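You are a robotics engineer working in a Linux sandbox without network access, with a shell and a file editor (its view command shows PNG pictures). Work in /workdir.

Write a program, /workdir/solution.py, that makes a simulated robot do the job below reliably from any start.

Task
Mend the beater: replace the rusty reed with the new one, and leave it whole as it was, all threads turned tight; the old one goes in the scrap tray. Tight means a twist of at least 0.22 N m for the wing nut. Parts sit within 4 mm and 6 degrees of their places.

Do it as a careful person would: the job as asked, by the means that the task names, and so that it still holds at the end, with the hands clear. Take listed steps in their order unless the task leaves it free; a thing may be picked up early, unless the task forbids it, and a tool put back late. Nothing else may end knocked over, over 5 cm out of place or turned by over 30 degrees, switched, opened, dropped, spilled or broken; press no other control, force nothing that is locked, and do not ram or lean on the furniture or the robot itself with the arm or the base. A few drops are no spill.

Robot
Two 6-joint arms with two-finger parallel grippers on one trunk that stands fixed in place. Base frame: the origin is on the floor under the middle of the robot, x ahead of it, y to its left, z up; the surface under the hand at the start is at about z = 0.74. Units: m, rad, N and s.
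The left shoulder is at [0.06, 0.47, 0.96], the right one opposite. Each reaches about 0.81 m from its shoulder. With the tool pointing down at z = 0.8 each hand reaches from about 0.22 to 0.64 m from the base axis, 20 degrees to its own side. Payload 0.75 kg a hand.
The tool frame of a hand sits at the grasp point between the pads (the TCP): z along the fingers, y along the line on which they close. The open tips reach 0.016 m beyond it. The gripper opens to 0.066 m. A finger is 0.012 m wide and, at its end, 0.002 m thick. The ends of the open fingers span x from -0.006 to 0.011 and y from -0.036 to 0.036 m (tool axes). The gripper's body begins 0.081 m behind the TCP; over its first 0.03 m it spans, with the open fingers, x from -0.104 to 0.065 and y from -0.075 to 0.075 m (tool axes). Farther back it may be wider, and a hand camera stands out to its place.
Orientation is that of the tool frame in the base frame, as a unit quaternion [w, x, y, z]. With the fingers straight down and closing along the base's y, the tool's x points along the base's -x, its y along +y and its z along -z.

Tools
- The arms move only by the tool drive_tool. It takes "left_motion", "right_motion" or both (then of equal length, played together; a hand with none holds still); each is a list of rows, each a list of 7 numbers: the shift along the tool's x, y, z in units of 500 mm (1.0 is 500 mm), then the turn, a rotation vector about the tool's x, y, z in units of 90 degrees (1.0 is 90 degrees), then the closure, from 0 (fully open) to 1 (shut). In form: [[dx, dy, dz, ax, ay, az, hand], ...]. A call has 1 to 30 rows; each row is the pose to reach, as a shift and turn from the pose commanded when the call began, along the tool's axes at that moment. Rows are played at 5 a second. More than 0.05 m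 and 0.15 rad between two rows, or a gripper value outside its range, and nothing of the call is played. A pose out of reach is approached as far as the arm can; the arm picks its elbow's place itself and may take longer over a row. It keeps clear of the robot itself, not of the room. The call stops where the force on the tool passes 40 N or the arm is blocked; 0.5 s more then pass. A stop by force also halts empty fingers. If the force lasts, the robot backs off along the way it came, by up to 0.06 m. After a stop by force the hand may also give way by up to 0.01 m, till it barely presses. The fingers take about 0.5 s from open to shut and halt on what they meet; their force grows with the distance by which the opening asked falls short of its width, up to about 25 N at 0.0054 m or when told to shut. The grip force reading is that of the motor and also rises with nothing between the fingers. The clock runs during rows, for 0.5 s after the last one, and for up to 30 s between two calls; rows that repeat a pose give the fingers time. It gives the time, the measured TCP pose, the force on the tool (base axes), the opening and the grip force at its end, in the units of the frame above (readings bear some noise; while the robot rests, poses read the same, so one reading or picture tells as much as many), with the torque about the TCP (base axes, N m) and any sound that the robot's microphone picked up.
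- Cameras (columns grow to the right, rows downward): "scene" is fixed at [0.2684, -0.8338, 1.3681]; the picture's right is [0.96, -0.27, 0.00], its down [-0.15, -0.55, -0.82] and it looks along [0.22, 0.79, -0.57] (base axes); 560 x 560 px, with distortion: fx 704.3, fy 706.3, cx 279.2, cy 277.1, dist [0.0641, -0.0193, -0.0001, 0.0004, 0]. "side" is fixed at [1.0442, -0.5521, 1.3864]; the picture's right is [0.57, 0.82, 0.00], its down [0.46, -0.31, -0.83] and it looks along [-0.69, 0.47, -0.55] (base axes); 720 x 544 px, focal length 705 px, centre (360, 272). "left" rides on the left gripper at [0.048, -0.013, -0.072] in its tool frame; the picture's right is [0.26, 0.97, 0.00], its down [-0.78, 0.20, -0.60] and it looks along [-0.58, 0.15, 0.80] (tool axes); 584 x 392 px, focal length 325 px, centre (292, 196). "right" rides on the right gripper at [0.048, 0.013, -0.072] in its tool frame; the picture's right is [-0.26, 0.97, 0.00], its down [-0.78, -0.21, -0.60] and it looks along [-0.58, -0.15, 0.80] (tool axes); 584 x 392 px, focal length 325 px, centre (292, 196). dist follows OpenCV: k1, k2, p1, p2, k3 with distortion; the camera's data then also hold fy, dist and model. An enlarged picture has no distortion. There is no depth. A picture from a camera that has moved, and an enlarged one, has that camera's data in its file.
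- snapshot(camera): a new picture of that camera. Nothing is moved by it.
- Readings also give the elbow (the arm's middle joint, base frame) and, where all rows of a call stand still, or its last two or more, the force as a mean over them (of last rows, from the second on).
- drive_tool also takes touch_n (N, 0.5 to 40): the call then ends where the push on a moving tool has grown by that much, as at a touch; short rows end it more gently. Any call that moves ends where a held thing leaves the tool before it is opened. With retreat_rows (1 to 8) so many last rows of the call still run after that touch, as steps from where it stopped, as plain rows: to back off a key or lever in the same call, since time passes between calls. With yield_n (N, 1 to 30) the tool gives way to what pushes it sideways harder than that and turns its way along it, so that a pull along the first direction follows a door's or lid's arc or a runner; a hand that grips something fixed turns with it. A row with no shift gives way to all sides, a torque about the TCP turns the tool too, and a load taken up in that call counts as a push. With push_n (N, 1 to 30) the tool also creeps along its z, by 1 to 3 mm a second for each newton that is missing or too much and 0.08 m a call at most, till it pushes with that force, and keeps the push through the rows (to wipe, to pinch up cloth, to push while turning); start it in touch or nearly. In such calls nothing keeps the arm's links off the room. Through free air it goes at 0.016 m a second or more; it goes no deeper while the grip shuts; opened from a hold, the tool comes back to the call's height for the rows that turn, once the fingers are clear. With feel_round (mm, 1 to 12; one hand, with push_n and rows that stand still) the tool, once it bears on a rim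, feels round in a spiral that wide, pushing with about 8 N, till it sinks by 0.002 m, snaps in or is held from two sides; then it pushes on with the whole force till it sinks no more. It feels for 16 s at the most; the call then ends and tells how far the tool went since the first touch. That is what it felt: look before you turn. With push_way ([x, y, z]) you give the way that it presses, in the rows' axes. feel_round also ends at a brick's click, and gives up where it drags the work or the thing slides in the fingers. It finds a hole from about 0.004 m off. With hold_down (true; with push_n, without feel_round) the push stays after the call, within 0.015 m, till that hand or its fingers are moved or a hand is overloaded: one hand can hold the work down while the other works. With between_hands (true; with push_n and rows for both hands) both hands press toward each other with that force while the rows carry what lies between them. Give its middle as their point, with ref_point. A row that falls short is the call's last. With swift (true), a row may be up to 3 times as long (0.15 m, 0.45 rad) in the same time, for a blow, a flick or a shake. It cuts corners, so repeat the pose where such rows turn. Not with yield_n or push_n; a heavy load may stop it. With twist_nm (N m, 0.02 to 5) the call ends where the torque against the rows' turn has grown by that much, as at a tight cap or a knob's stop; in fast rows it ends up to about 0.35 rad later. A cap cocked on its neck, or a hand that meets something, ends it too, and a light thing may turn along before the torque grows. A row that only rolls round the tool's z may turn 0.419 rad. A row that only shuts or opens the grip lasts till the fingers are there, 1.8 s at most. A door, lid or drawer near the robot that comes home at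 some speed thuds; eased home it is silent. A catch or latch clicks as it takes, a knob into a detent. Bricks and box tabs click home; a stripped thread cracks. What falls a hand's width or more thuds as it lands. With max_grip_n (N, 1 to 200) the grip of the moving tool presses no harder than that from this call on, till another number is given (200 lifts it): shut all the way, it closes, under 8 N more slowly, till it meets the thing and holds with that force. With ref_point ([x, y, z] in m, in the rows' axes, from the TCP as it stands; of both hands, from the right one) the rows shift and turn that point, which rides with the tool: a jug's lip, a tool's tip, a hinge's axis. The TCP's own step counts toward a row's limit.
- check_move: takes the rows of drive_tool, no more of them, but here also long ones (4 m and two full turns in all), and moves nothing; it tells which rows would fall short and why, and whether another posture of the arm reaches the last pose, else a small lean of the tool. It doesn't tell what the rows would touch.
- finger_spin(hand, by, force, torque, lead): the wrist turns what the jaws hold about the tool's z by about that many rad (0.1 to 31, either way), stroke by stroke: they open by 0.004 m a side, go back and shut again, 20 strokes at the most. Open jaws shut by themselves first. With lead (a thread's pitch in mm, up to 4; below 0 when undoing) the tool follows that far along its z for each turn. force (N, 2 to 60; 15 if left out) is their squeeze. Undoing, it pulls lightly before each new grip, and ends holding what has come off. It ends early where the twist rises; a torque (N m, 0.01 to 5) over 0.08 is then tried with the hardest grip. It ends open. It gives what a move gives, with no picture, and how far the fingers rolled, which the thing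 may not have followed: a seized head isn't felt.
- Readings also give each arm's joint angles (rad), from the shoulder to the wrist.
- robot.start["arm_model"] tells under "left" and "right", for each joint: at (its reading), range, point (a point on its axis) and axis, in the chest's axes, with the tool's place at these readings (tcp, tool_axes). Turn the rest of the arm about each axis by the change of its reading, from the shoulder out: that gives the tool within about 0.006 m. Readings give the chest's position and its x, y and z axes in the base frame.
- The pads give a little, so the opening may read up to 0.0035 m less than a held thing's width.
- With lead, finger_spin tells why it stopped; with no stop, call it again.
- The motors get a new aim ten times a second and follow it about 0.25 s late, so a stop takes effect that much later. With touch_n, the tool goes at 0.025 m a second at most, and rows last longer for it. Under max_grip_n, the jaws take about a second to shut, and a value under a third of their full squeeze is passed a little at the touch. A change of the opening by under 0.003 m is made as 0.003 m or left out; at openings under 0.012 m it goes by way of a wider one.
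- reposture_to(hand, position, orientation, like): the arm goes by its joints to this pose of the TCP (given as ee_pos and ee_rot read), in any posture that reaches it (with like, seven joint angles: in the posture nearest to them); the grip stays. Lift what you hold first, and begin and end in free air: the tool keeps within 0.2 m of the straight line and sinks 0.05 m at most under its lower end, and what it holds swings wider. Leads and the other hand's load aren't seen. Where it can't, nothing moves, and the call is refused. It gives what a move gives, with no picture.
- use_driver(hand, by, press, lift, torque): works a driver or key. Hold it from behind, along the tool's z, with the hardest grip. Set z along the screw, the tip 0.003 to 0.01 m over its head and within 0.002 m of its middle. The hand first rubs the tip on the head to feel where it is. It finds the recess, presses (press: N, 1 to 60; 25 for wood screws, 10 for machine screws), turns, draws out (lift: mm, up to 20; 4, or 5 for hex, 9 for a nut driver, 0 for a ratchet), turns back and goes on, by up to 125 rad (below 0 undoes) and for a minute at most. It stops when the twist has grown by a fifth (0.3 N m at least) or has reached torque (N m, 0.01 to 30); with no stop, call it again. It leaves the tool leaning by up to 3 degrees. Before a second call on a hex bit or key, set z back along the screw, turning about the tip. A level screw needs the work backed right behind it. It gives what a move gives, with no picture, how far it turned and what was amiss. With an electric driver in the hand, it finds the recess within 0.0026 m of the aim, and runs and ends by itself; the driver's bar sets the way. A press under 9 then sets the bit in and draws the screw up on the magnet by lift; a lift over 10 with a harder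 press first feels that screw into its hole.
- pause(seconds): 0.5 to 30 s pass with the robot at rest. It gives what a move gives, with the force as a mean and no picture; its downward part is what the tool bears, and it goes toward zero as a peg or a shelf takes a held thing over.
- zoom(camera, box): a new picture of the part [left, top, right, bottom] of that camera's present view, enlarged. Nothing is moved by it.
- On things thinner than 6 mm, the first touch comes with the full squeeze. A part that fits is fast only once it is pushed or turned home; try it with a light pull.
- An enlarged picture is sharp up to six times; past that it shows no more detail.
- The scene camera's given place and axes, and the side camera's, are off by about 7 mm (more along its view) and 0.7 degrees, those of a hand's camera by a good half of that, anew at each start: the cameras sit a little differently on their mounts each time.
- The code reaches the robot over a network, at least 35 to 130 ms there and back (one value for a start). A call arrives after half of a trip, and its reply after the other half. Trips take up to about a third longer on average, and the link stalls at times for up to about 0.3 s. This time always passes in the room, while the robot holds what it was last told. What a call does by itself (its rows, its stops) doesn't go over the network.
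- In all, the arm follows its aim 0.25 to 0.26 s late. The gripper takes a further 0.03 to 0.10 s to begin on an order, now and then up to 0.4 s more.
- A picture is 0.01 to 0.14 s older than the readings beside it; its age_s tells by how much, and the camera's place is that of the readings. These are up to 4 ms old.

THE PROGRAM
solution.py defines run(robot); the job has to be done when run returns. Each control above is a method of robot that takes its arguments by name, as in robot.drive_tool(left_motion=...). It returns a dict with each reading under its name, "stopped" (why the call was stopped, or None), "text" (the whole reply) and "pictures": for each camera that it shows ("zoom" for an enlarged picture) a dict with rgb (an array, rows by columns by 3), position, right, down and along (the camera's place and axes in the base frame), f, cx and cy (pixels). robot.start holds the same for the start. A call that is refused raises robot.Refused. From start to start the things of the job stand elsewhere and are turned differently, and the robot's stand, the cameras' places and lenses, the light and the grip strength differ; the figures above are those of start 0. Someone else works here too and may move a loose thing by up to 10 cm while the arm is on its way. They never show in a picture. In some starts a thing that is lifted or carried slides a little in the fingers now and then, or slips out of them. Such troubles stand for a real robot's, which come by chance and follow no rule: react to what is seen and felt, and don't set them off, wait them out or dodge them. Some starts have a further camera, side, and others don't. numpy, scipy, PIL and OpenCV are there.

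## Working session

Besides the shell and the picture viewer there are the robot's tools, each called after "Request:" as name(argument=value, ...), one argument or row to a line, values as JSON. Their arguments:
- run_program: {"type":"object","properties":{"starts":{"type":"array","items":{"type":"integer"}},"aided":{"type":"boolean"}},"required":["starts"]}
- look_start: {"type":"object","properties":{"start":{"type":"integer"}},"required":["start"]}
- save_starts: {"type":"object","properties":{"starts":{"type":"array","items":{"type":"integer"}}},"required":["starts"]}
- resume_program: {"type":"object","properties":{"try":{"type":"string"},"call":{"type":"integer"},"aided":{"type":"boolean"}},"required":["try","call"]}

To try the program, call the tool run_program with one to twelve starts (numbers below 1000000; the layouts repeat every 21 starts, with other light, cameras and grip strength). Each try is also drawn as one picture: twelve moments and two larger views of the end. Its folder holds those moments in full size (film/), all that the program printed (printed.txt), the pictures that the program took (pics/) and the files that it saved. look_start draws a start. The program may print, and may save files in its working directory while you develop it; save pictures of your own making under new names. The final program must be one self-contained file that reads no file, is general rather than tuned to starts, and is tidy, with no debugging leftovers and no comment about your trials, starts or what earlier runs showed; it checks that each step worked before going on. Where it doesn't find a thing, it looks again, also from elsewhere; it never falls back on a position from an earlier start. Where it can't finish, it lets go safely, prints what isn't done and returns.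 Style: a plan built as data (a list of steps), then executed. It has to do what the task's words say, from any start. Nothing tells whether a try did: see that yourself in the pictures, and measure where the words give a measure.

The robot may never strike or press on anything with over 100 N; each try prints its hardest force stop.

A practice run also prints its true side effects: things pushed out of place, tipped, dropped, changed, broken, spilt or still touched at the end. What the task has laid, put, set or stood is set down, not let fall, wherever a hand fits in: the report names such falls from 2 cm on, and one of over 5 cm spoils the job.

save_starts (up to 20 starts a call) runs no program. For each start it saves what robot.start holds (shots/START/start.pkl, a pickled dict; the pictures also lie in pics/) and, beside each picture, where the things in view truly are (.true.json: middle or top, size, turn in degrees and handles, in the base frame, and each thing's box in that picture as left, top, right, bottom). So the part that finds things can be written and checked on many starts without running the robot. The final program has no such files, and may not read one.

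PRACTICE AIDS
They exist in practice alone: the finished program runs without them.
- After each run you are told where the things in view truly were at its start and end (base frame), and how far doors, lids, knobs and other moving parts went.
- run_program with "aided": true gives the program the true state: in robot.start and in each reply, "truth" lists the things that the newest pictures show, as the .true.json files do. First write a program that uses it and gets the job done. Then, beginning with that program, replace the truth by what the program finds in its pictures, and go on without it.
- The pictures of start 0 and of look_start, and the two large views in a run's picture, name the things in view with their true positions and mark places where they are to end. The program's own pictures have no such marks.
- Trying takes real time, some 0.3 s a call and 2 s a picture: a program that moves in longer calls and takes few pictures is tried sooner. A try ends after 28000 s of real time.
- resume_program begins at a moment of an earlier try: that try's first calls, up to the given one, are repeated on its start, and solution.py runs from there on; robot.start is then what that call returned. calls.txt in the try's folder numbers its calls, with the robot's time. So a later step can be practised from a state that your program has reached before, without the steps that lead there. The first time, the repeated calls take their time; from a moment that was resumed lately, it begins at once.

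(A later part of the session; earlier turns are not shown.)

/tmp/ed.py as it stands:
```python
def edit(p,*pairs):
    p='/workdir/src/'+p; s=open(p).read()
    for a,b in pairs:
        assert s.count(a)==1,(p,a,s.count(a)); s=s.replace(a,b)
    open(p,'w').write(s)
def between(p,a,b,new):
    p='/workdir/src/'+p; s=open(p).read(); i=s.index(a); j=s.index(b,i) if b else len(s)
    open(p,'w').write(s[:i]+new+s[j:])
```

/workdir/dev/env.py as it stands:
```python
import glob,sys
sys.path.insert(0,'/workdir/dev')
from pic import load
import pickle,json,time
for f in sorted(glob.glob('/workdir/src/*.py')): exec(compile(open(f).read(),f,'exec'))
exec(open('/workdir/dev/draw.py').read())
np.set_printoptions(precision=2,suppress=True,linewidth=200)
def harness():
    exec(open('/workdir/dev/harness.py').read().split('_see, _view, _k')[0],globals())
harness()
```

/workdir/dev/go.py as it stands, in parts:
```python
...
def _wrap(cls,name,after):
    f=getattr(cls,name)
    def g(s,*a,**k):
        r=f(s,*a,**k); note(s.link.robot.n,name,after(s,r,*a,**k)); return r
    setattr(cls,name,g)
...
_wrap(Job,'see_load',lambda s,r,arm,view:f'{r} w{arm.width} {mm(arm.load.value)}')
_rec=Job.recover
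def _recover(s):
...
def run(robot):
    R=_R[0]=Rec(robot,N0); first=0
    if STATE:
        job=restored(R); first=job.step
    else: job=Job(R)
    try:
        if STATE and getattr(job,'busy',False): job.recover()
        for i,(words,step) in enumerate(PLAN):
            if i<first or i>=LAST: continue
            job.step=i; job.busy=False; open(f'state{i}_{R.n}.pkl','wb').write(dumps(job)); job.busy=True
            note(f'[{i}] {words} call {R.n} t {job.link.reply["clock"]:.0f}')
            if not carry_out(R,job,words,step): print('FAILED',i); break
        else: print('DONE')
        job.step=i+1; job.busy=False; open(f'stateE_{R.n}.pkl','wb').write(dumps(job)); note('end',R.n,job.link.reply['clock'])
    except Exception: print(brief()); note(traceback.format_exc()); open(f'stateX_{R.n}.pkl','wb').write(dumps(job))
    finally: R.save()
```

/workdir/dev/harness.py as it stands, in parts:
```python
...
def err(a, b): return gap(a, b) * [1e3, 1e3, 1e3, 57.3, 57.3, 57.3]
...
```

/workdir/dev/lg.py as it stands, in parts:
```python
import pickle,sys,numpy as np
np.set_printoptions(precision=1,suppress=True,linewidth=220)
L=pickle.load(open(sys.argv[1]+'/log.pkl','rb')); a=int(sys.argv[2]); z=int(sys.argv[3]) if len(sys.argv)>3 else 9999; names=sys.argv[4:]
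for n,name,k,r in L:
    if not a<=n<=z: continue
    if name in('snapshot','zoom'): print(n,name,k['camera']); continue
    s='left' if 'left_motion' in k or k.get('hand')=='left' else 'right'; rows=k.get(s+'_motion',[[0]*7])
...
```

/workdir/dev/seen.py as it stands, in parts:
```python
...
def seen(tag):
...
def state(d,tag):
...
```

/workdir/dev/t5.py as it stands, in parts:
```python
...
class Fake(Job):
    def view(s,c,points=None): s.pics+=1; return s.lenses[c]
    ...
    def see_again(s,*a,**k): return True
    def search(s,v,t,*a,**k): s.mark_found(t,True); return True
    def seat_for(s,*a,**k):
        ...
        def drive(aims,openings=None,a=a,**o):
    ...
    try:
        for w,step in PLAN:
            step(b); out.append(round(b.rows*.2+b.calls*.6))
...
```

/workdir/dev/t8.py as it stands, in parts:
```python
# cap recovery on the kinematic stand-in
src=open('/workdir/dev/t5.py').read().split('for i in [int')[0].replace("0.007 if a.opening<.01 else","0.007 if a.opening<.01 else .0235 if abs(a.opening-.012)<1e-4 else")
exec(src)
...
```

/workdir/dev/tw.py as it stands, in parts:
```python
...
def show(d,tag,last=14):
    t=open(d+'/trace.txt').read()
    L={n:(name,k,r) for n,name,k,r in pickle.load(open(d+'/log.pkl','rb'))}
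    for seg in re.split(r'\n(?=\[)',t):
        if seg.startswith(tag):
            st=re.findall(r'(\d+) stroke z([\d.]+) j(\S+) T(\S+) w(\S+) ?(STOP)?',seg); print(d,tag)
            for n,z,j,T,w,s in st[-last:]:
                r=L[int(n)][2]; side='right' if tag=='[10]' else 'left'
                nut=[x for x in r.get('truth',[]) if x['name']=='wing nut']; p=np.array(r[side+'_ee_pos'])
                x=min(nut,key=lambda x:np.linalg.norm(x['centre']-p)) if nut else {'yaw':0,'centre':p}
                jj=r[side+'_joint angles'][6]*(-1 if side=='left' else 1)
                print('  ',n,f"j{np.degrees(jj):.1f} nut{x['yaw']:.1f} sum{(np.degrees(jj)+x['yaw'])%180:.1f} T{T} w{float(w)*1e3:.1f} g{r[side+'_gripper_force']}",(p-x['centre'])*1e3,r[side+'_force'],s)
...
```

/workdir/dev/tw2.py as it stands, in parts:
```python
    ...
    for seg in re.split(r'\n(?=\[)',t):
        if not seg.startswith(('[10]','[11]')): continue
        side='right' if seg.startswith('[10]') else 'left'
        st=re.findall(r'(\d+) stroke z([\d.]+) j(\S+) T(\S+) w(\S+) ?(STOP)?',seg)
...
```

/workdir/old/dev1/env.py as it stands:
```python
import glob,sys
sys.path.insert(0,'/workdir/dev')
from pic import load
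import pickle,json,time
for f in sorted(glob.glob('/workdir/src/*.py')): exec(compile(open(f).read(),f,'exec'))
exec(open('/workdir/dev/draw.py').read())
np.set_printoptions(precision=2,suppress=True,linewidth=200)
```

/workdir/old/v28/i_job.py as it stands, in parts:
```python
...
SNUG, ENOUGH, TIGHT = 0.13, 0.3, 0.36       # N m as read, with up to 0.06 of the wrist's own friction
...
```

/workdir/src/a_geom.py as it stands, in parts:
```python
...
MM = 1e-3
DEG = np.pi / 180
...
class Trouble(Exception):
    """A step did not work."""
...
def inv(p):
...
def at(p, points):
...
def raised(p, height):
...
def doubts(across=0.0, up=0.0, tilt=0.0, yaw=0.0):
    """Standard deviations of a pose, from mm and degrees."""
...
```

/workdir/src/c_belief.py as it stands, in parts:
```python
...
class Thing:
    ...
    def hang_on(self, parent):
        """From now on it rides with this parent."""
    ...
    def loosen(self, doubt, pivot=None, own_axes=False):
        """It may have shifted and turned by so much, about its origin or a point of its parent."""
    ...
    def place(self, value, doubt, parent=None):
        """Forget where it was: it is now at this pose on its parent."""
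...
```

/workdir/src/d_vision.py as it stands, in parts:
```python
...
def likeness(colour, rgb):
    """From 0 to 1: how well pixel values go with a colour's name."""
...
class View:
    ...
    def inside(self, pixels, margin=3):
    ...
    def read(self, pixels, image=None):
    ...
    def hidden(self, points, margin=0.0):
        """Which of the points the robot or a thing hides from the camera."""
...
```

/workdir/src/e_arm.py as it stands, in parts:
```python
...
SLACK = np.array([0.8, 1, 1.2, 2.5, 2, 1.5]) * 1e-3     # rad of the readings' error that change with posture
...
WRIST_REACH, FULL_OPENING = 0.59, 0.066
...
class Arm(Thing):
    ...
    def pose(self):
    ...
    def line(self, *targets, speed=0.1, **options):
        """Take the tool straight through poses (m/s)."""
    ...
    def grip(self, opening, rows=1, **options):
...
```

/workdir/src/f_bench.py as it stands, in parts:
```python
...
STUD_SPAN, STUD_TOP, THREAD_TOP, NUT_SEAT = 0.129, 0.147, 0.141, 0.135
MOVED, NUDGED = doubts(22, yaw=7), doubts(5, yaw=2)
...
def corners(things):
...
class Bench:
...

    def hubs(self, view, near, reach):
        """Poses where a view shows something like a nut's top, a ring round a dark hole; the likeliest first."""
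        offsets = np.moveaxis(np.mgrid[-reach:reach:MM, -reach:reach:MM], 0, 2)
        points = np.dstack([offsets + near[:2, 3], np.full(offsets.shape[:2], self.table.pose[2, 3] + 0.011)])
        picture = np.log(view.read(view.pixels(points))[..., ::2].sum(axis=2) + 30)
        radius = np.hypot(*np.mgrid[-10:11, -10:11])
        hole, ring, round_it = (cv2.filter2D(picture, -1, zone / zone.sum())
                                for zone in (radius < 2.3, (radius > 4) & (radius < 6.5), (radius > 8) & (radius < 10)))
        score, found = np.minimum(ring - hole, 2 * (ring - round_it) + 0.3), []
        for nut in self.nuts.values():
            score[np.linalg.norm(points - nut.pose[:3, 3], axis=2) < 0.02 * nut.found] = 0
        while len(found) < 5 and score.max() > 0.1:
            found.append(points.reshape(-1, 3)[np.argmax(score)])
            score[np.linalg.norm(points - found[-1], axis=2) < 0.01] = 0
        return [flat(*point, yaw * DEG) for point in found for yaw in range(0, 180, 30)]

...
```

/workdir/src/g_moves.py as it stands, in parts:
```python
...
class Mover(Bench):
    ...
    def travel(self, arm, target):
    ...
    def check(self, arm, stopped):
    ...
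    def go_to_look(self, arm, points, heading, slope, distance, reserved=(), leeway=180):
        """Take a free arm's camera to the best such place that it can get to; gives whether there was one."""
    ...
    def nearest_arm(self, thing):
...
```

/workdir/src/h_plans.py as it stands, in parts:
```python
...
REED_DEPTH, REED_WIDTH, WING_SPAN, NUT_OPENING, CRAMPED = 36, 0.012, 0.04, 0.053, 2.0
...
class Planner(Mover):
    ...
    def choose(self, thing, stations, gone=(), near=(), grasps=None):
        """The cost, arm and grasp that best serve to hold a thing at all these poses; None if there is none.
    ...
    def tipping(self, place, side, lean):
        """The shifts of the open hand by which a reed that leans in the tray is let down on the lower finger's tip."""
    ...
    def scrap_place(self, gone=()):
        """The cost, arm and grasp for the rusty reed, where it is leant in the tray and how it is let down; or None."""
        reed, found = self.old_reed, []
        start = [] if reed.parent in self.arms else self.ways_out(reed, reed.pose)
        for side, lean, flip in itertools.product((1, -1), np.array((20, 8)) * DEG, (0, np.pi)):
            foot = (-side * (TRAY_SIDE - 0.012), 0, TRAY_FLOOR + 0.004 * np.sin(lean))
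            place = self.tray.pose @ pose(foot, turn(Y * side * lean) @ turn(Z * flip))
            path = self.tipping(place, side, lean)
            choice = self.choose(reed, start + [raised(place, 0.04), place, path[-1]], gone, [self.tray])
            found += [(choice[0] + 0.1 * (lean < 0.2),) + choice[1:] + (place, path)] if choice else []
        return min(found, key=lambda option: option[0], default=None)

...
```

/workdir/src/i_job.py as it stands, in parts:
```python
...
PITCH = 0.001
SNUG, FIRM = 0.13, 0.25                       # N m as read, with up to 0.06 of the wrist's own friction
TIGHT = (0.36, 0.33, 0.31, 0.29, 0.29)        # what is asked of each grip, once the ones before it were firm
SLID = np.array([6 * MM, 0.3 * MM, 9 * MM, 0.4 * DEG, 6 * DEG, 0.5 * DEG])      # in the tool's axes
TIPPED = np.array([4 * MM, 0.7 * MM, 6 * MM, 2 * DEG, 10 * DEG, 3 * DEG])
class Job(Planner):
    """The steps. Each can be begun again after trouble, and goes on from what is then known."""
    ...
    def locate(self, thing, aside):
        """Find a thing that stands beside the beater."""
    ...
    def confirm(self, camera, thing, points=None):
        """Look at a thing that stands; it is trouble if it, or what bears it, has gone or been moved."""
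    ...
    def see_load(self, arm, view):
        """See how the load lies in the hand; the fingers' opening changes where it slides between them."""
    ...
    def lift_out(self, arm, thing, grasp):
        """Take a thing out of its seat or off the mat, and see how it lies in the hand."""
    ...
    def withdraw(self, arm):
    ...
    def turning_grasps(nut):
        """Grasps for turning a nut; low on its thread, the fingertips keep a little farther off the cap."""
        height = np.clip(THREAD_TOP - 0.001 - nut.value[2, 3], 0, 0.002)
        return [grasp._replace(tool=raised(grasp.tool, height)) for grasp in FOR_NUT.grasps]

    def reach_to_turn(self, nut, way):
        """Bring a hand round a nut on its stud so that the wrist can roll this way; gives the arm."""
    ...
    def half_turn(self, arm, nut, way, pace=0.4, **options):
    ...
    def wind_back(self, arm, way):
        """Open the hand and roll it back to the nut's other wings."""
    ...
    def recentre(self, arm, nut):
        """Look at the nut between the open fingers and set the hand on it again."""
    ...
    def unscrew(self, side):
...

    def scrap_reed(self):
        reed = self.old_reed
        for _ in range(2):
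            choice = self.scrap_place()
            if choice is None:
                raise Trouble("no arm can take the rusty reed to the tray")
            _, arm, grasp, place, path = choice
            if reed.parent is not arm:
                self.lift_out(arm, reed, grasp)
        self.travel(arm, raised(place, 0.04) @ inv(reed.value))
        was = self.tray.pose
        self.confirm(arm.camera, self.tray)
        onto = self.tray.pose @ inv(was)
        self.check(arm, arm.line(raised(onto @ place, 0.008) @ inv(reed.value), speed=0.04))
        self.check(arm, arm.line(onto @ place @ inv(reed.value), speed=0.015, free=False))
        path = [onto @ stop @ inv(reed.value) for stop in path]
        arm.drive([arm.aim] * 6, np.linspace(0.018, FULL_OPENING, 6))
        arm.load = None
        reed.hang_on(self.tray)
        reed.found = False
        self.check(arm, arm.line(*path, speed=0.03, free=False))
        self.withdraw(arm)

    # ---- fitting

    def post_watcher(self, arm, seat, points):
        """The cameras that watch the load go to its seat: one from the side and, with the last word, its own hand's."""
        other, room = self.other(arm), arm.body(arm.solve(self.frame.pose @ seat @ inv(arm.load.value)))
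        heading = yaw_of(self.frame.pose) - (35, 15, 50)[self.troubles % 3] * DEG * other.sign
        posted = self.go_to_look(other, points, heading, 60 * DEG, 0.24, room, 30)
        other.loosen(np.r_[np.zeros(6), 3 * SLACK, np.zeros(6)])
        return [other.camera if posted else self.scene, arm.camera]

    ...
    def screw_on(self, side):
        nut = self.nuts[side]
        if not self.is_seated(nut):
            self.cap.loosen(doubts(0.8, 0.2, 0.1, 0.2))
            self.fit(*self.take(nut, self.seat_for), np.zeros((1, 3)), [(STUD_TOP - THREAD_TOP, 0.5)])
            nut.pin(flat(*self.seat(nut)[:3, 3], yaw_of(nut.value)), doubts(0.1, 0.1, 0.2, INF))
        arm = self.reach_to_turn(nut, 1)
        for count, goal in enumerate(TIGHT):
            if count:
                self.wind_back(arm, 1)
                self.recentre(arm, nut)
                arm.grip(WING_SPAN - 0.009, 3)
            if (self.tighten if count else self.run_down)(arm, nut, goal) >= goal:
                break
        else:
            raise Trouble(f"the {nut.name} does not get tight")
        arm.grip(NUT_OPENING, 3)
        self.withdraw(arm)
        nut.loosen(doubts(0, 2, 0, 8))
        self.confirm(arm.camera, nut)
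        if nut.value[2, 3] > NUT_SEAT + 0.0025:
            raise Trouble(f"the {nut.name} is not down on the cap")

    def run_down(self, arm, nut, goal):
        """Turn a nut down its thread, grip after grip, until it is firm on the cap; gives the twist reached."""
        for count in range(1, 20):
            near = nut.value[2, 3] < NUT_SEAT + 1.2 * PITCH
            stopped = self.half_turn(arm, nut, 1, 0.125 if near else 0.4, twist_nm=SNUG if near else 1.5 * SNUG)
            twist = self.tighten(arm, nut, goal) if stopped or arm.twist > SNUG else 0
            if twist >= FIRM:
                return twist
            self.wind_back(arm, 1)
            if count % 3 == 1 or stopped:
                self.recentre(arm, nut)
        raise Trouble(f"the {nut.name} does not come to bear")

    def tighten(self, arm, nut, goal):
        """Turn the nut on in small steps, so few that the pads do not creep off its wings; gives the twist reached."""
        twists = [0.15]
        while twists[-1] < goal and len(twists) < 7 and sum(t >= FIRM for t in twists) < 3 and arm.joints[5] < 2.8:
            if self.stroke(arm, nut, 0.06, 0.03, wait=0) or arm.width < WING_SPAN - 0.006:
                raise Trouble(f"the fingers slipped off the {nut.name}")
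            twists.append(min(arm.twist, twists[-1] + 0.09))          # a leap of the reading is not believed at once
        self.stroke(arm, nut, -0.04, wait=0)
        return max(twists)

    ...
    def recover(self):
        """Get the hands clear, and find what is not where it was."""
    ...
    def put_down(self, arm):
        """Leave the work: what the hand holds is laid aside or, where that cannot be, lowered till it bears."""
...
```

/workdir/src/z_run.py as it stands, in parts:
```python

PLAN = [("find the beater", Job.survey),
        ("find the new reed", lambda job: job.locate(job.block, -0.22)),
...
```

```bash
cd /workdir; export OMP_NUM_THREADS=1 OPENBLAS_NUM_THREADS=1; cat > /tmp/t.py <<'EOF'
exec(open('/workdir/dev/seen.py').read())
tags=[l.split() for l in os.popen("grep -H 'right scrap tray' runs/029_*/sees.txt runs/028_*/sees.txt")]
for t in tags:
    d,s=t[0].split('/sees.txt:'); d=d[5:]
    if s<'see0100': continue
    old=state(d,'7'); out=[]
    for mode in (0,1,2):
        b,v,th=seen(d+'/'+s); b.tray.place(old.tray.value,doubts(1.2,0,0,.25)); w=b.tray.pose
        if mode==2: b.right.loosen(np.r_[np.zeros(6),3*SLACK,np.zeros(6)])
        a=c=None
        if mode: a=b.see_again(v,b.frame,NUDGED); c=b.see_load(b.left,v)
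        r=b.see_again(v,b.tray,MOVED); out.append(f'{a} {c} {r} {err(w,b.tray.pose)[[0,1,5]]}')
    print(d,s,' | '.join(out))
EOF
python /tmp/t.py; python dev/lg.py runs/029_start210 192 199 'scrap tray' 'rusty reed'| cut -c1-220; python dev/lg.py runs/029_start214 218 229 'scrap tray' 'rusty reed'| cut -c1-220
```

```text
029_start133 see0205_077 None None True [ 0.22  1.71 -0.07] | True True True [-1.6   0.24 -0.01] | True True True [-1.14  0.76  0.07]
029_start135 see0222_081 None None True [0.73 1.18 0.04] | False True True [-0.72  0.05  0.02] | False True True [0.34 0.18 0.02]
029_start211 see0227_081 None None True [ 1.64  2.76 -0.45] | False True True [0.26 0.51 0.  ] | False True True [-0.13  0.38  0.04]
029_start214 see0222_081 None None True [2.51 5.18 0.43] | True True True [1.11 1.19 0.2 ] | True True True [2.49 3.2  0.52]
029_start228 see0207_078 None None True [ 8.97 18.68  0.46] | True True True [ 7.04 13.12  0.17] | True True False [0. 0. 0.]
029_start228 see0214_079 None None True [0.82 0.04 0.09] | True True True [-1.95 -0.11  0.12] | True True True [-0.6  -0.23  0.05]
029_start228 see0221_080 None None True [12.03 20.6   0.38] | True True True [-2.76 14.19 -0.09] | True True False [0. 0. 0.]
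029_start228 see0228_081 None None True [7.16 1.44 0.57] | True True False [0. 0. 0.] | True True False [0. 0. 0.]
028_start100 see0224_081 None None True [7.62 8.71 0.05] | True True True [ 3.06  4.35 -0.68] | True True True [ 3.16  4.05 -0.81]
028_start100 see0231_082 None None True [1.74 7.97 0.88] | True True True [-0.23  1.64  0.09] | True True True [3.14 5.92 0.44]
028_start118 see0215_081 None None True [-0.09  0.7   0.17] | True True True [0.09 0.81 0.05] | True True True [-0.74  0.36  0.09]
192 l t529 25 [109.  262.7  94.7   4.1  -6.5 -62.4   1. ] p [509.8 107.2 856.2] F [-0.3  0.7  1.5] T [0.12, -0.02, -0.06] w 0.0086 33.1 [507.  99. 826.]-3/20 [507. 128. 752.]-93/0  
193 snapshot left
194 l t532 5 [ 8.7  5.9 30.7  0.2  0.2  0.1  1. ] p [508.3 103.  824.4] F [ 1.4 -0.4  2.5] T [0.22, 0.13, -0.1] w 0.0086 33.7 [506.  95. 794.]-2/20 [507. 128. 752.]-93/0  
195 l t533 4 [ 0.7  4.6  7.2  0.1  0.1 -0.1  1. ] p [509.8 103.4 818.5] F [ 1.9 -1.4  3.9] T [0.19, 0.29, -0.07] w 0.0086 33.3 [507.  95. 788.]-2/21 [507. 128. 752.]-93/0  
196 l t535 6 [0. 0. 0. 0. 0. 0. 0.] p [509.  103.8 816.6] F [0.3 0.  2.7] T [0.11, 0.08, -0.08] w 0.0659 0.4 [507. 106. 779.]-3/44 [507. 128. 752.]-93/0  
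197 l t539 16 [ 6.9 48.2 22.1 -0.1  0.1  0.1  0. ] p [510.5 138.8 780.3] F [ 1.4 -1.7  2.7] T [0.14, 0.18, -0.09] w 0.0658 0.1 [508. 115. 750.]-3/90 [507. 128. 752.]-93/0  
198 l t541 7 [ -7.   -6.3 -73.5   0.6  -1.2   0.    0. ] p [502.4 159.6 836.2] F [ 8.7 -5.5 -4.4] T [-0.12, -0.19, 0.14] w 0.0658 0.0 [508. 115. 750.]-3/90 [507. 128. 752.]-93/0  
199 l t544 10 [ 149.4   96.6 -355.2  -13.3   11.7   48.9    0. ] p [ 302.3  381.3 1104.9] F [ 5.1 -1.8  2.7] T [-0.17, -0.25, 0.04] w 0.0658 0.1 [508. 115. 750.]-3/90  
218 snapshot left
219 l t596 25 [306.6 117.4  31.7 -35.1  19.6 -92.4   1. ] p [392.  242.3 853.3] F [ 1.  -1.2  1.7] T [0.25, 0.05, 0.06] w 0.0067 31.8 [393. 255. 832.]17/19 [400. 225. 752.]-73/0  
220 snapshot left
221 r t600 17 [-272.4  345.3  160.2    0.1  -18.4    0.1    0.2] p [209.1  50.9 969.9] F [-2.3 -9.4 -1.5] T [-0.19, 0.08, -0.02] w 0.0557 0.1 [393. 255. 831.]17/19 [400. 225. 752.]-73/0  
222 snapshot right
223 r t606 17 [ 206.5 -344.7 -236.8   -0.4   18.5   -0.6    0.2] p [ 296.8 -382.6 1107.1] F [4.6 3.2 3.1] T [-0.02, -0.2, -0.05] w 0.0557 0.0 [392. 255. 830.]17/19 [400. 225. 752.]-73/0  
224 l t608 6 [ 6.8 -7.6 37.1 -0.6  0.3 -0.1  1. ] p [392.  244.  814.9] F [ 1.4 -0.9  2.1] T [0.13, 0.16, 0.1] w 0.0067 31.9 [393. 257. 794.]18/20 [400. 225. 752.]-73/0  
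225 l t609 4 [ 1.  -0.3  7.9  0.1  0.2  0.   1. ] p [391.5 245.1 808.2] F [ 1.2 -1.4  6.1] T [0.14, 0.24, 0.12] w 0.0067 32.1 [392. 258. 788.]18/20 [400. 225. 752.]-73/0  
226 l t611 6 [0. 0. 0. 0. 0. 0. 0.] p [391.6 246.6 806. ] F [ 1.2 -0.7  2.9] T [0.11, 0.13, 0.12] w 0.0661 0.2 [395. 248. 779.]18/44 [400. 225. 752.]-73/0  
227 l t615 17 [ -1.3 -51.1  11.4   0.6  -0.3  -0.1   0. ] p [405.2 209.1 776.6] F [-5.1  4.8  2.9] T [0.14, 0.18, 0.11] w 0.0661 0.1 [398. 239. 750.]17/90 [400. 225. 752.]-73/0  
228 l t617 7 [ -4.2  -0.4 -68.8   1.2  -0.   -0.3   0. ] p [400.4 187.3 829.3] F [ 0.9  0.3 -5.4] T [-0.11, -0.17, -0.07] w 0.0661 0.2 [398. 239. 750.]17/90 [400. 225. 752.]-73/0  
229 l t621 17 [  12.   279.  -199.8   25.5  -10.2   63.6    0. ] p [ 300.3  375.1 1104.4] F [ 5.3 -2.6  2.1] T [0.02, -0.22, 0.05] w 0.0661 0.0 [398. 239. 750.]17/90 [400. 225. 752.]-73/0  
```

```bash
cd /workdir; export OMP_NUM_THREADS=1 OPENBLAS_NUM_THREADS=1; mkdir -p old/v29 && cp src/* old/v29/; cat > /tmp/e3.py <<'EOF'
exec(open('/tmp/ed.py').read())
edit('h_plans.py',
('''        """The cost, arm and grasp for the rusty reed, where it is leant in the tray and how it is let down; or None."""
''','''        """The cost, arm and grasp for the rusty reed, its way to the tray's wall and how it is let down; or None."""
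'''),
("""            path = self.tipping(place, side, lean)
            choice = self.choose(reed, start + [raised(place, 0.04), place, path[-1]], gone, [self.tray])
            found += [(choice[0] + 0.1 * (lean < 0.2),) + choice[1:] + (place, path)] if choice else []
""","""            inner = pose(side * 0.018 * self.tray.pose[:3, 0]) @ place
            way = [raised(inner, 0.04), raised(inner, 0.009), raised(place, 0.007), place]
            path = self.tipping(place, side, lean)
            choice = self.choose(reed, start + [way[0], place, path[-1]], gone, [self.tray])
            found += [(choice[0] + 0.1 * (lean < 0.2),) + choice[1:] + (way, path)] if choice else []
"""))
edit('f_bench.py',("""    def hubs(self, view, near, reach):
""",'''    def share_in_tray(self, view, colour):
        """How much of what a view shows within the tray's rim has a colour."""
        points = at(self.tray.pose, np.mgrid[-48:49:4, -120:121:4, 26:27].reshape(3, -1).T * MM)
        pixels = view.pixels(points)
        shown = view.inside(pixels) & ~view.hidden(points, 0.004)
        return np.sum(likeness(colour, view.read(pixels[None])[0]) * shown) / max(shown.sum(), 100)

    def hubs(self, view, near, reach):
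'''))
between('i_job.py',"    def scrap_reed(self):","    # ---- fitting",'''    def scrap_reed(self):
        reed = self.old_reed
        if reed.parent is self.tray:
            return
        for _ in range(2):
            choice = self.scrap_place()
            if choice is None:
                raise Trouble("no arm can take the rusty reed to the tray")
            _, arm, grasp, way, path = choice
            if reed.parent is not arm:
                self.lift_out(arm, reed, grasp)
        way, path = ([place @ inv(reed.value) for place in places] for places in (way, path))
        self.travel(arm, way[0])
        if any(self.share_in_tray(self.view(camera), "mat") > 0.08 for camera in (arm.camera, self.scene)):
            self.confirm(arm.camera, self.tray)
        self.check(arm, arm.line(way[1], speed=0.04))
        self.check(arm, arm.line(*way[2:], speed=0.015, free=False))
        arm.drive([arm.aim] * 6, np.linspace(0.018, FULL_OPENING, 6))
        arm.load = None
        reed.hang_on(self.tray)
        reed.found = False
        self.check(arm, arm.line(*path, speed=0.03, free=False))
        self.withdraw(arm)

    def inspect_tray(self):
        arm = self.nearest_arm(self.tray)
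        heading = (-90, -45, -135, 0)[self.troubles % 4] * DEG * arm.sign
        posted = self.go_to_look(arm, corners([self.tray]), heading, 20 * DEG, 0.3)
        if self.share_in_tray(self.view(arm.camera if posted else self.scene), "wood") < 0.2:
            raise Trouble("no rust shows in the tray")

''')
edit('i_job.py',("0, 0.002)\n        return [grasp","0, 0.003)\n        return [grasp"),
("""SNUG, FIRM = 0.13, 0.25                       # N m as read, with up to 0.06 of the wrist's own friction
TIGHT = (0.36, 0.33, 0.31, 0.29, 0.29)        # what is asked of each grip, once the ones before it were firm
""","""SNUG, FIRM, ENOUGH, TIGHT = 0.13, 0.25, 0.29, 0.35      # N m as read, with up to 0.06 of the wrist's own friction
"""))
between('i_job.py',"        arm = self.reach_to_turn(nut, 1)\n","    def tighten(",'''        arm = self.reach_to_turn(nut, 1)
        self.run_down(arm, nut)
        arm.grip(NUT_OPENING, 3)
        self.withdraw(arm)
        nut.loosen(doubts(0, 2, 0, 8))
        self.confirm(arm.camera, nut)
        if nut.value[2, 3] > NUT_SEAT + 0.0025:
            raise Trouble(f"the {nut.name} is not down on the cap")

    def run_down(self, arm, nut):
        """Turn a nut down its thread and tighten it, until a fresh grip bears out that it is tight."""
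        firm_grips = 0
        for count in range(1, 25):
            if firm_grips:
                arm.grip(WING_SPAN - 0.009, 3)
            bears = firm_grips or self.turn_on(arm, nut)
            goal = max(TIGHT - 0.02 * firm_grips, ENOUGH)
            twist = self.tighten(arm, nut, goal) if bears else 0
            if firm_grips and twist >= goal:
                return
            firm_grips = firm_grips + 1 if twist >= FIRM else 0
            self.wind_back(arm, 1)
            if bears or count % 3 == 1:
                self.recentre(arm, nut)
        raise Trouble(f"the {nut.name} does not get tight")

    def turn_on(self, arm, nut):
        """Give a nut half a turn, slowly where it is near the cap; gives whether it came to bear."""
        near = nut.value[2, 3] < NUT_SEAT + 1.2 * PITCH
        stopped = self.half_turn(arm, nut, 1, 0.125 if near else 0.4, twist_nm=SNUG if near else 1.5 * SNUG)
        return bool(stopped) or arm.twist > SNUG

''')
edit('i_job.py',("twists = [0.15]","twists = [0.17]"))
between('z_run.py',"PLAN = [",None,'''# What a step is for, what does it, and whether the later steps depend on it.
Step = collections.namedtuple("Step", "words action vital", defaults=[True])
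PLAN = [Step("find the beater", Job.survey),
        Step("find the new reed", lambda job: job.locate(job.block, -0.22)),
        Step("find the scrap tray", lambda job: job.locate(job.tray, 0.27)),
        Step("bring the beater within reach", Job.fetch_beater),
        Step("take off the right nut", lambda job: job.unscrew("right")),
        Step("take off the left nut", lambda job: job.unscrew("left")),
        Step("take off the cap", Job.remove_cap),
        Step("lay the rusty reed in the tray", Job.scrap_reed),
        Step("see the rusty reed lie in the tray", Job.inspect_tray, vital=False),
        Step("set the new reed in the frame", Job.fit_reed),
        Step("put the cap back", Job.fit_cap),
        Step("screw the right nut on tight", lambda job: job.screw_on("right")),
        Step("screw the left nut on tight", lambda job: job.screw_on("left")),
        Step("put the beater back in its place", Job.return_beater),
        Step("take the hands clear", Job.clear_hands)]
TRIES = 5


def carry_out(robot, job, step):
    """Try a step until it has worked; gives whether it did."""
    for attempt in range(TRIES):
        try:
            if attempt:
                job.recover()
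            step.action(job)
            return True
        except (Trouble, robot.Refused) as trouble:
            print(f"Trying to {step.words}: {trouble}.")
    return False


def run(robot):
    job, undone = Job(robot), list(PLAN)
    for step in PLAN:
        if carry_out(robot, job, step):
            undone.remove(step)
        elif step.vital:
            for arm in job.arms:
                with contextlib.suppress(Trouble, robot.Refused):
                    job.put_down(arm)
            break
    print("Not done: " + "; ".join(step.words for step in undone) + "." if undone else "The beater is mended.")
''')
EOF
python /tmp/e3.py
python - <<'EOF'
import re
s=open('/workdir/dev/go.py').read()
s=s.replace("for i,(words,step) in enumerate(PLAN):","for i,step in enumerate(PLAN):\n            words=step.words").replace("if not carry_out(R,job,words,step): print('FAILED',i); break","if not carry_out(R,job,step):\n                print('FAILED',i)\n                if step.vital: break")
s=s.replace("_rec=Job.recover","_wrap(Job,'share_in_tray',lambda s,r,view,c:f'{view.camera.name} {c} {r:.3f}')\n_rec=Job.recover")
open('/workdir/dev/go.py','w').write(s)
s=open('/workdir/dev/t5.py').read()
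s=s.replace("for w,step in PLAN:","for w,step,_ in PLAN:").replace("    def search(","    def share_in_tray(s,v,c): return c=='wood'\n    def search(")
open('/workdir/dev/t5.py','w').write(s)
for f in ('tw.py','tw2.py'):
    s=open('/workdir/dev/'+f).read()
    s=s.replace("seg.startswith(('[10]','[11]'))","'nut on tight call' in seg[:60]").replace("seg.startswith('[10]')","'right' in seg[:40]").replace("tag=='[10]'","'right' in seg[:40]")
    open('/workdir/dev/'+f,'w').write(s)
EOF
grep -n "PLAN\|carry_out" dev/*.py | grep -v "go.py\|t5.py" | cut -c1-160
cat > /tmp/t.py <<'EOF'
exec(open('/workdir/dev/seen.py').read())
ims=[]
for d in sorted(glob.glob('/workdir/runs/029_*')):
    d=os.path.basename(d); t=open(f'/workdir/runs/{d}/trace.txt').read(); import re
    c=[int(x) for x in re.findall(r'\] .* call (\d+) t',t)]; out=[]
    old=state(d,'7')
    for f in sorted(glob.glob(f'/workdir/runs/{d}/see*.pkl')):
        n=int(os.path.basename(f)[3:7])
        if not (c[2]<n<=c[3] or c[7]<n<=c[8] or c[8]<n<c[11]): continue
        b,v,th=seen(d+'/'+os.path.basename(f)[:-4])
        if n<=c[8] and th[0] is not b.tray: continue
        if n>c[3]: b.tray.value=old.tray.value
        points=at(b.tray.pose,np.mgrid[-48:49:4,-120:121:4,26:27].reshape(3,-1).T*MM); sh=(v.inside(v.pixels(points))&~v.hidden(points,.004)).mean()
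        if sh>(.5 if n>c[8] else 0): out.append(f'{"<" if n<=c[3] else "=" if n<=c[8] else ">"}{n}{v.camera.name[0]} {sh:.2f} m{b.share_in_tray(v,"mat"):.2f} w{b.share_in_tray(v,"wood"):.2f}')
    print(d,' | '.join(dict.fromkeys(out)))
EOF
python /tmp/t.py | cut -c1-400
```

```text
dev/t8.py:16:for w,step in PLAN[:6]: step(b)
029_start116 <34l 1.00 m0.09 w0.02 | <36l 1.00 m0.09 w0.02 | =214l 0.18 m0.08 w0.01 | >295r 0.66 m0.05 w0.22
029_start133 <37l 0.98 m0.13 w0.02 | <39l 1.00 m0.10 w0.02 | =205r 0.92 m0.11 w0.03 | >322l 0.53 m0.01 w0.76
029_start135 <36l 1.00 m0.05 w0.02 | <38l 0.99 m0.04 w0.01 | =222r 0.94 m0.21 w0.03 | >358r 0.79 m0.04 w0.75 | >366r 0.78 m0.04 w0.76 | >366r 0.79 m0.03 w0.78 | >375r 0.71 m0.04 w0.76 | >375r 0.72 m0.03 w0.77 | >382r 0.72 m0.04 w0.76 | >382r 0.72 m0.03 w0.77
029_start210 <32l 0.97 m0.13 w0.02 | <34l 1.00 m0.12 w0.02 | =193l 0.21 m0.11 w0.00 | >211l 0.82 m0.02 w0.73 | >211l 0.82 m0.03 w0.71 | >215l 0.91 m0.04 w0.68 | >218l 0.90 m0.03 w0.68 | >218l 0.90 m0.03 w0.67 | >224l 0.87 m0.03 w0.70 | >224l 0.87 m0.03 w0.68 | >227l 0.63 m0.01 w0.79 | >233l 0.63 m0.01 w0.79 | >236l 0.63 m0.01 w0.80 | >239l 0.64 m0.01 w0.78 | >239l 0.63 m0.01 w0.79 | >242l 0.64 m0.
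029_start211 <34l 0.99 m0.42 w0.01 | <36l 0.98 m0.42 w0.02 | =227r 0.95 m0.12 w0.05 | >299r 0.61 m0.06 w0.44 | >301r 0.61 m0.07 w0.28
029_start212 <38l 1.00 m0.03 w0.01 | =209l 0.27 m0.09 w0.00 | >262r 0.64 m0.00 w0.71 | >264r 0.76 m0.02 w0.48 | >325r 0.71 m0.00 w0.83 | >327r 0.67 m0.00 w0.81 | >327r 0.68 m0.00 w0.80 | >329r 0.55 m0.00 w0.84 | >329r 0.55 m0.00 w0.83
029_start214 <39l 0.98 m0.01 w0.10 | <41l 1.00 m0.01 w0.05 | =222r 1.00 m0.10 w0.08
029_start216 <35l 1.00 m0.14 w0.02 | <37l 1.00 m0.14 w0.02 | =185l 0.21 m0.08 w0.01 | >295l 0.57 m0.03 w0.53
029_start220 <35l 0.98 m0.11 w0.02 | <37l 1.00 m0.11 w0.02 | =201l 0.18 m0.19 w0.00 | >284r 0.58 m0.01 w0.75 | >380r 0.65 m0.01 w0.74 | >380r 0.65 m0.01 w0.73
029_start222 <40l 0.92 m0.30 w0.01 | <42l 1.00 m0.28 w0.02 | =223l 0.17 m0.22 w0.00 | >310r 0.61 m0.20 w0.36 | >310r 0.61 m0.10 w0.46
029_start225 <42l 0.95 m0.31 w0.02 | <44l 0.98 m0.29 w0.02 | =219l 0.21 m0.20 w0.02 | >278r 0.66 m0.25 w0.35 | >278r 0.66 m0.15 w0.44
029_start228 <37l 1.00 m0.39 w0.02 | =207r 0.93 m0.42 w0.02 | =214r 1.00 m0.41 w0.02 | =221r 1.00 m0.41 w0.02 | =228r 1.00 m0.41 w0.02 | >274r 0.63 m0.32 w0.23 | >274r 0.63 m0.34 w0.17
```

```bash
cd /workdir; ls; wc -l src/*; cat /tmp/t.py; cat /tmp/ed.py
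```

```text
build.py
dev
mont.py
old
pics
runs
shots
solution.py
src
start0
summ.py
    93 src/a_geom.py
   109 src/b_shapes.py
    95 src/c_belief.py
   292 src/d_vision.py
   284 src/e_arm.py
   210 src/f_bench.py
   186 src/g_moves.py
   255 src/h_plans.py
   604 src/i_job.py
    46 src/z_run.py
  2174 total
exec(open('/workdir/dev/seen.py').read())
ims=[]
for d in sorted(glob.glob('/workdir/runs/029_*')):
    d=os.path.basename(d); t=open(f'/workdir/runs/{d}/trace.txt').read(); import re
    c=[int(x) for x in re.findall(r'\] .* call (\d+) t',t)]; out=[]
    old=state(d,'7')
    for f in sorted(glob.glob(f'/workdir/runs/{d}/see*.pkl')):
        n=int(os.path.basename(f)[3:7])
        if not (c[2]<n<=c[3] or c[7]<n<=c[8] or c[8]<n<c[11]): continue
        b,v,th=seen(d+'/'+os.path.basename(f)[:-4])
        if n<=c[8] and th[0] is not b.tray: continue
        if n>c[3]: b.tray.value=old.tray.value
        points=at(b.tray.pose,np.mgrid[-48:49:4,-120:121:4,26:27].reshape(3,-1).T*MM); sh=(v.inside(v.pixels(points))&~v.hidden(points,.004)).mean()
        if sh>(.5 if n>c[8] else 0): out.append(f'{"<" if n<=c[3] else "=" if n<=c[8] else ">"}{n}{v.camera.name[0]} {sh:.2f} m{b.share_in_tray(v,"mat"):.2f} w{b.share_in_tray(v,"wood"):.2f}')
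    print(d,' | '.join(dict.fromkeys(out)))
def edit(p,*pairs):
    p='/workdir/src/'+p; s=open(p).read()
    for a,b in pairs:
        assert s.count(a)==1,(p,a,s.count(a)); s=s.replace(a,b)
    open(p,'w').write(s)
def between(p,a,b,new):
    p='/workdir/src/'+p; s=open(p).read(); i=s.index(a); j=s.index(b,i) if b else len(s)
    open(p,'w').write(s[:i]+new+s[j:])
```

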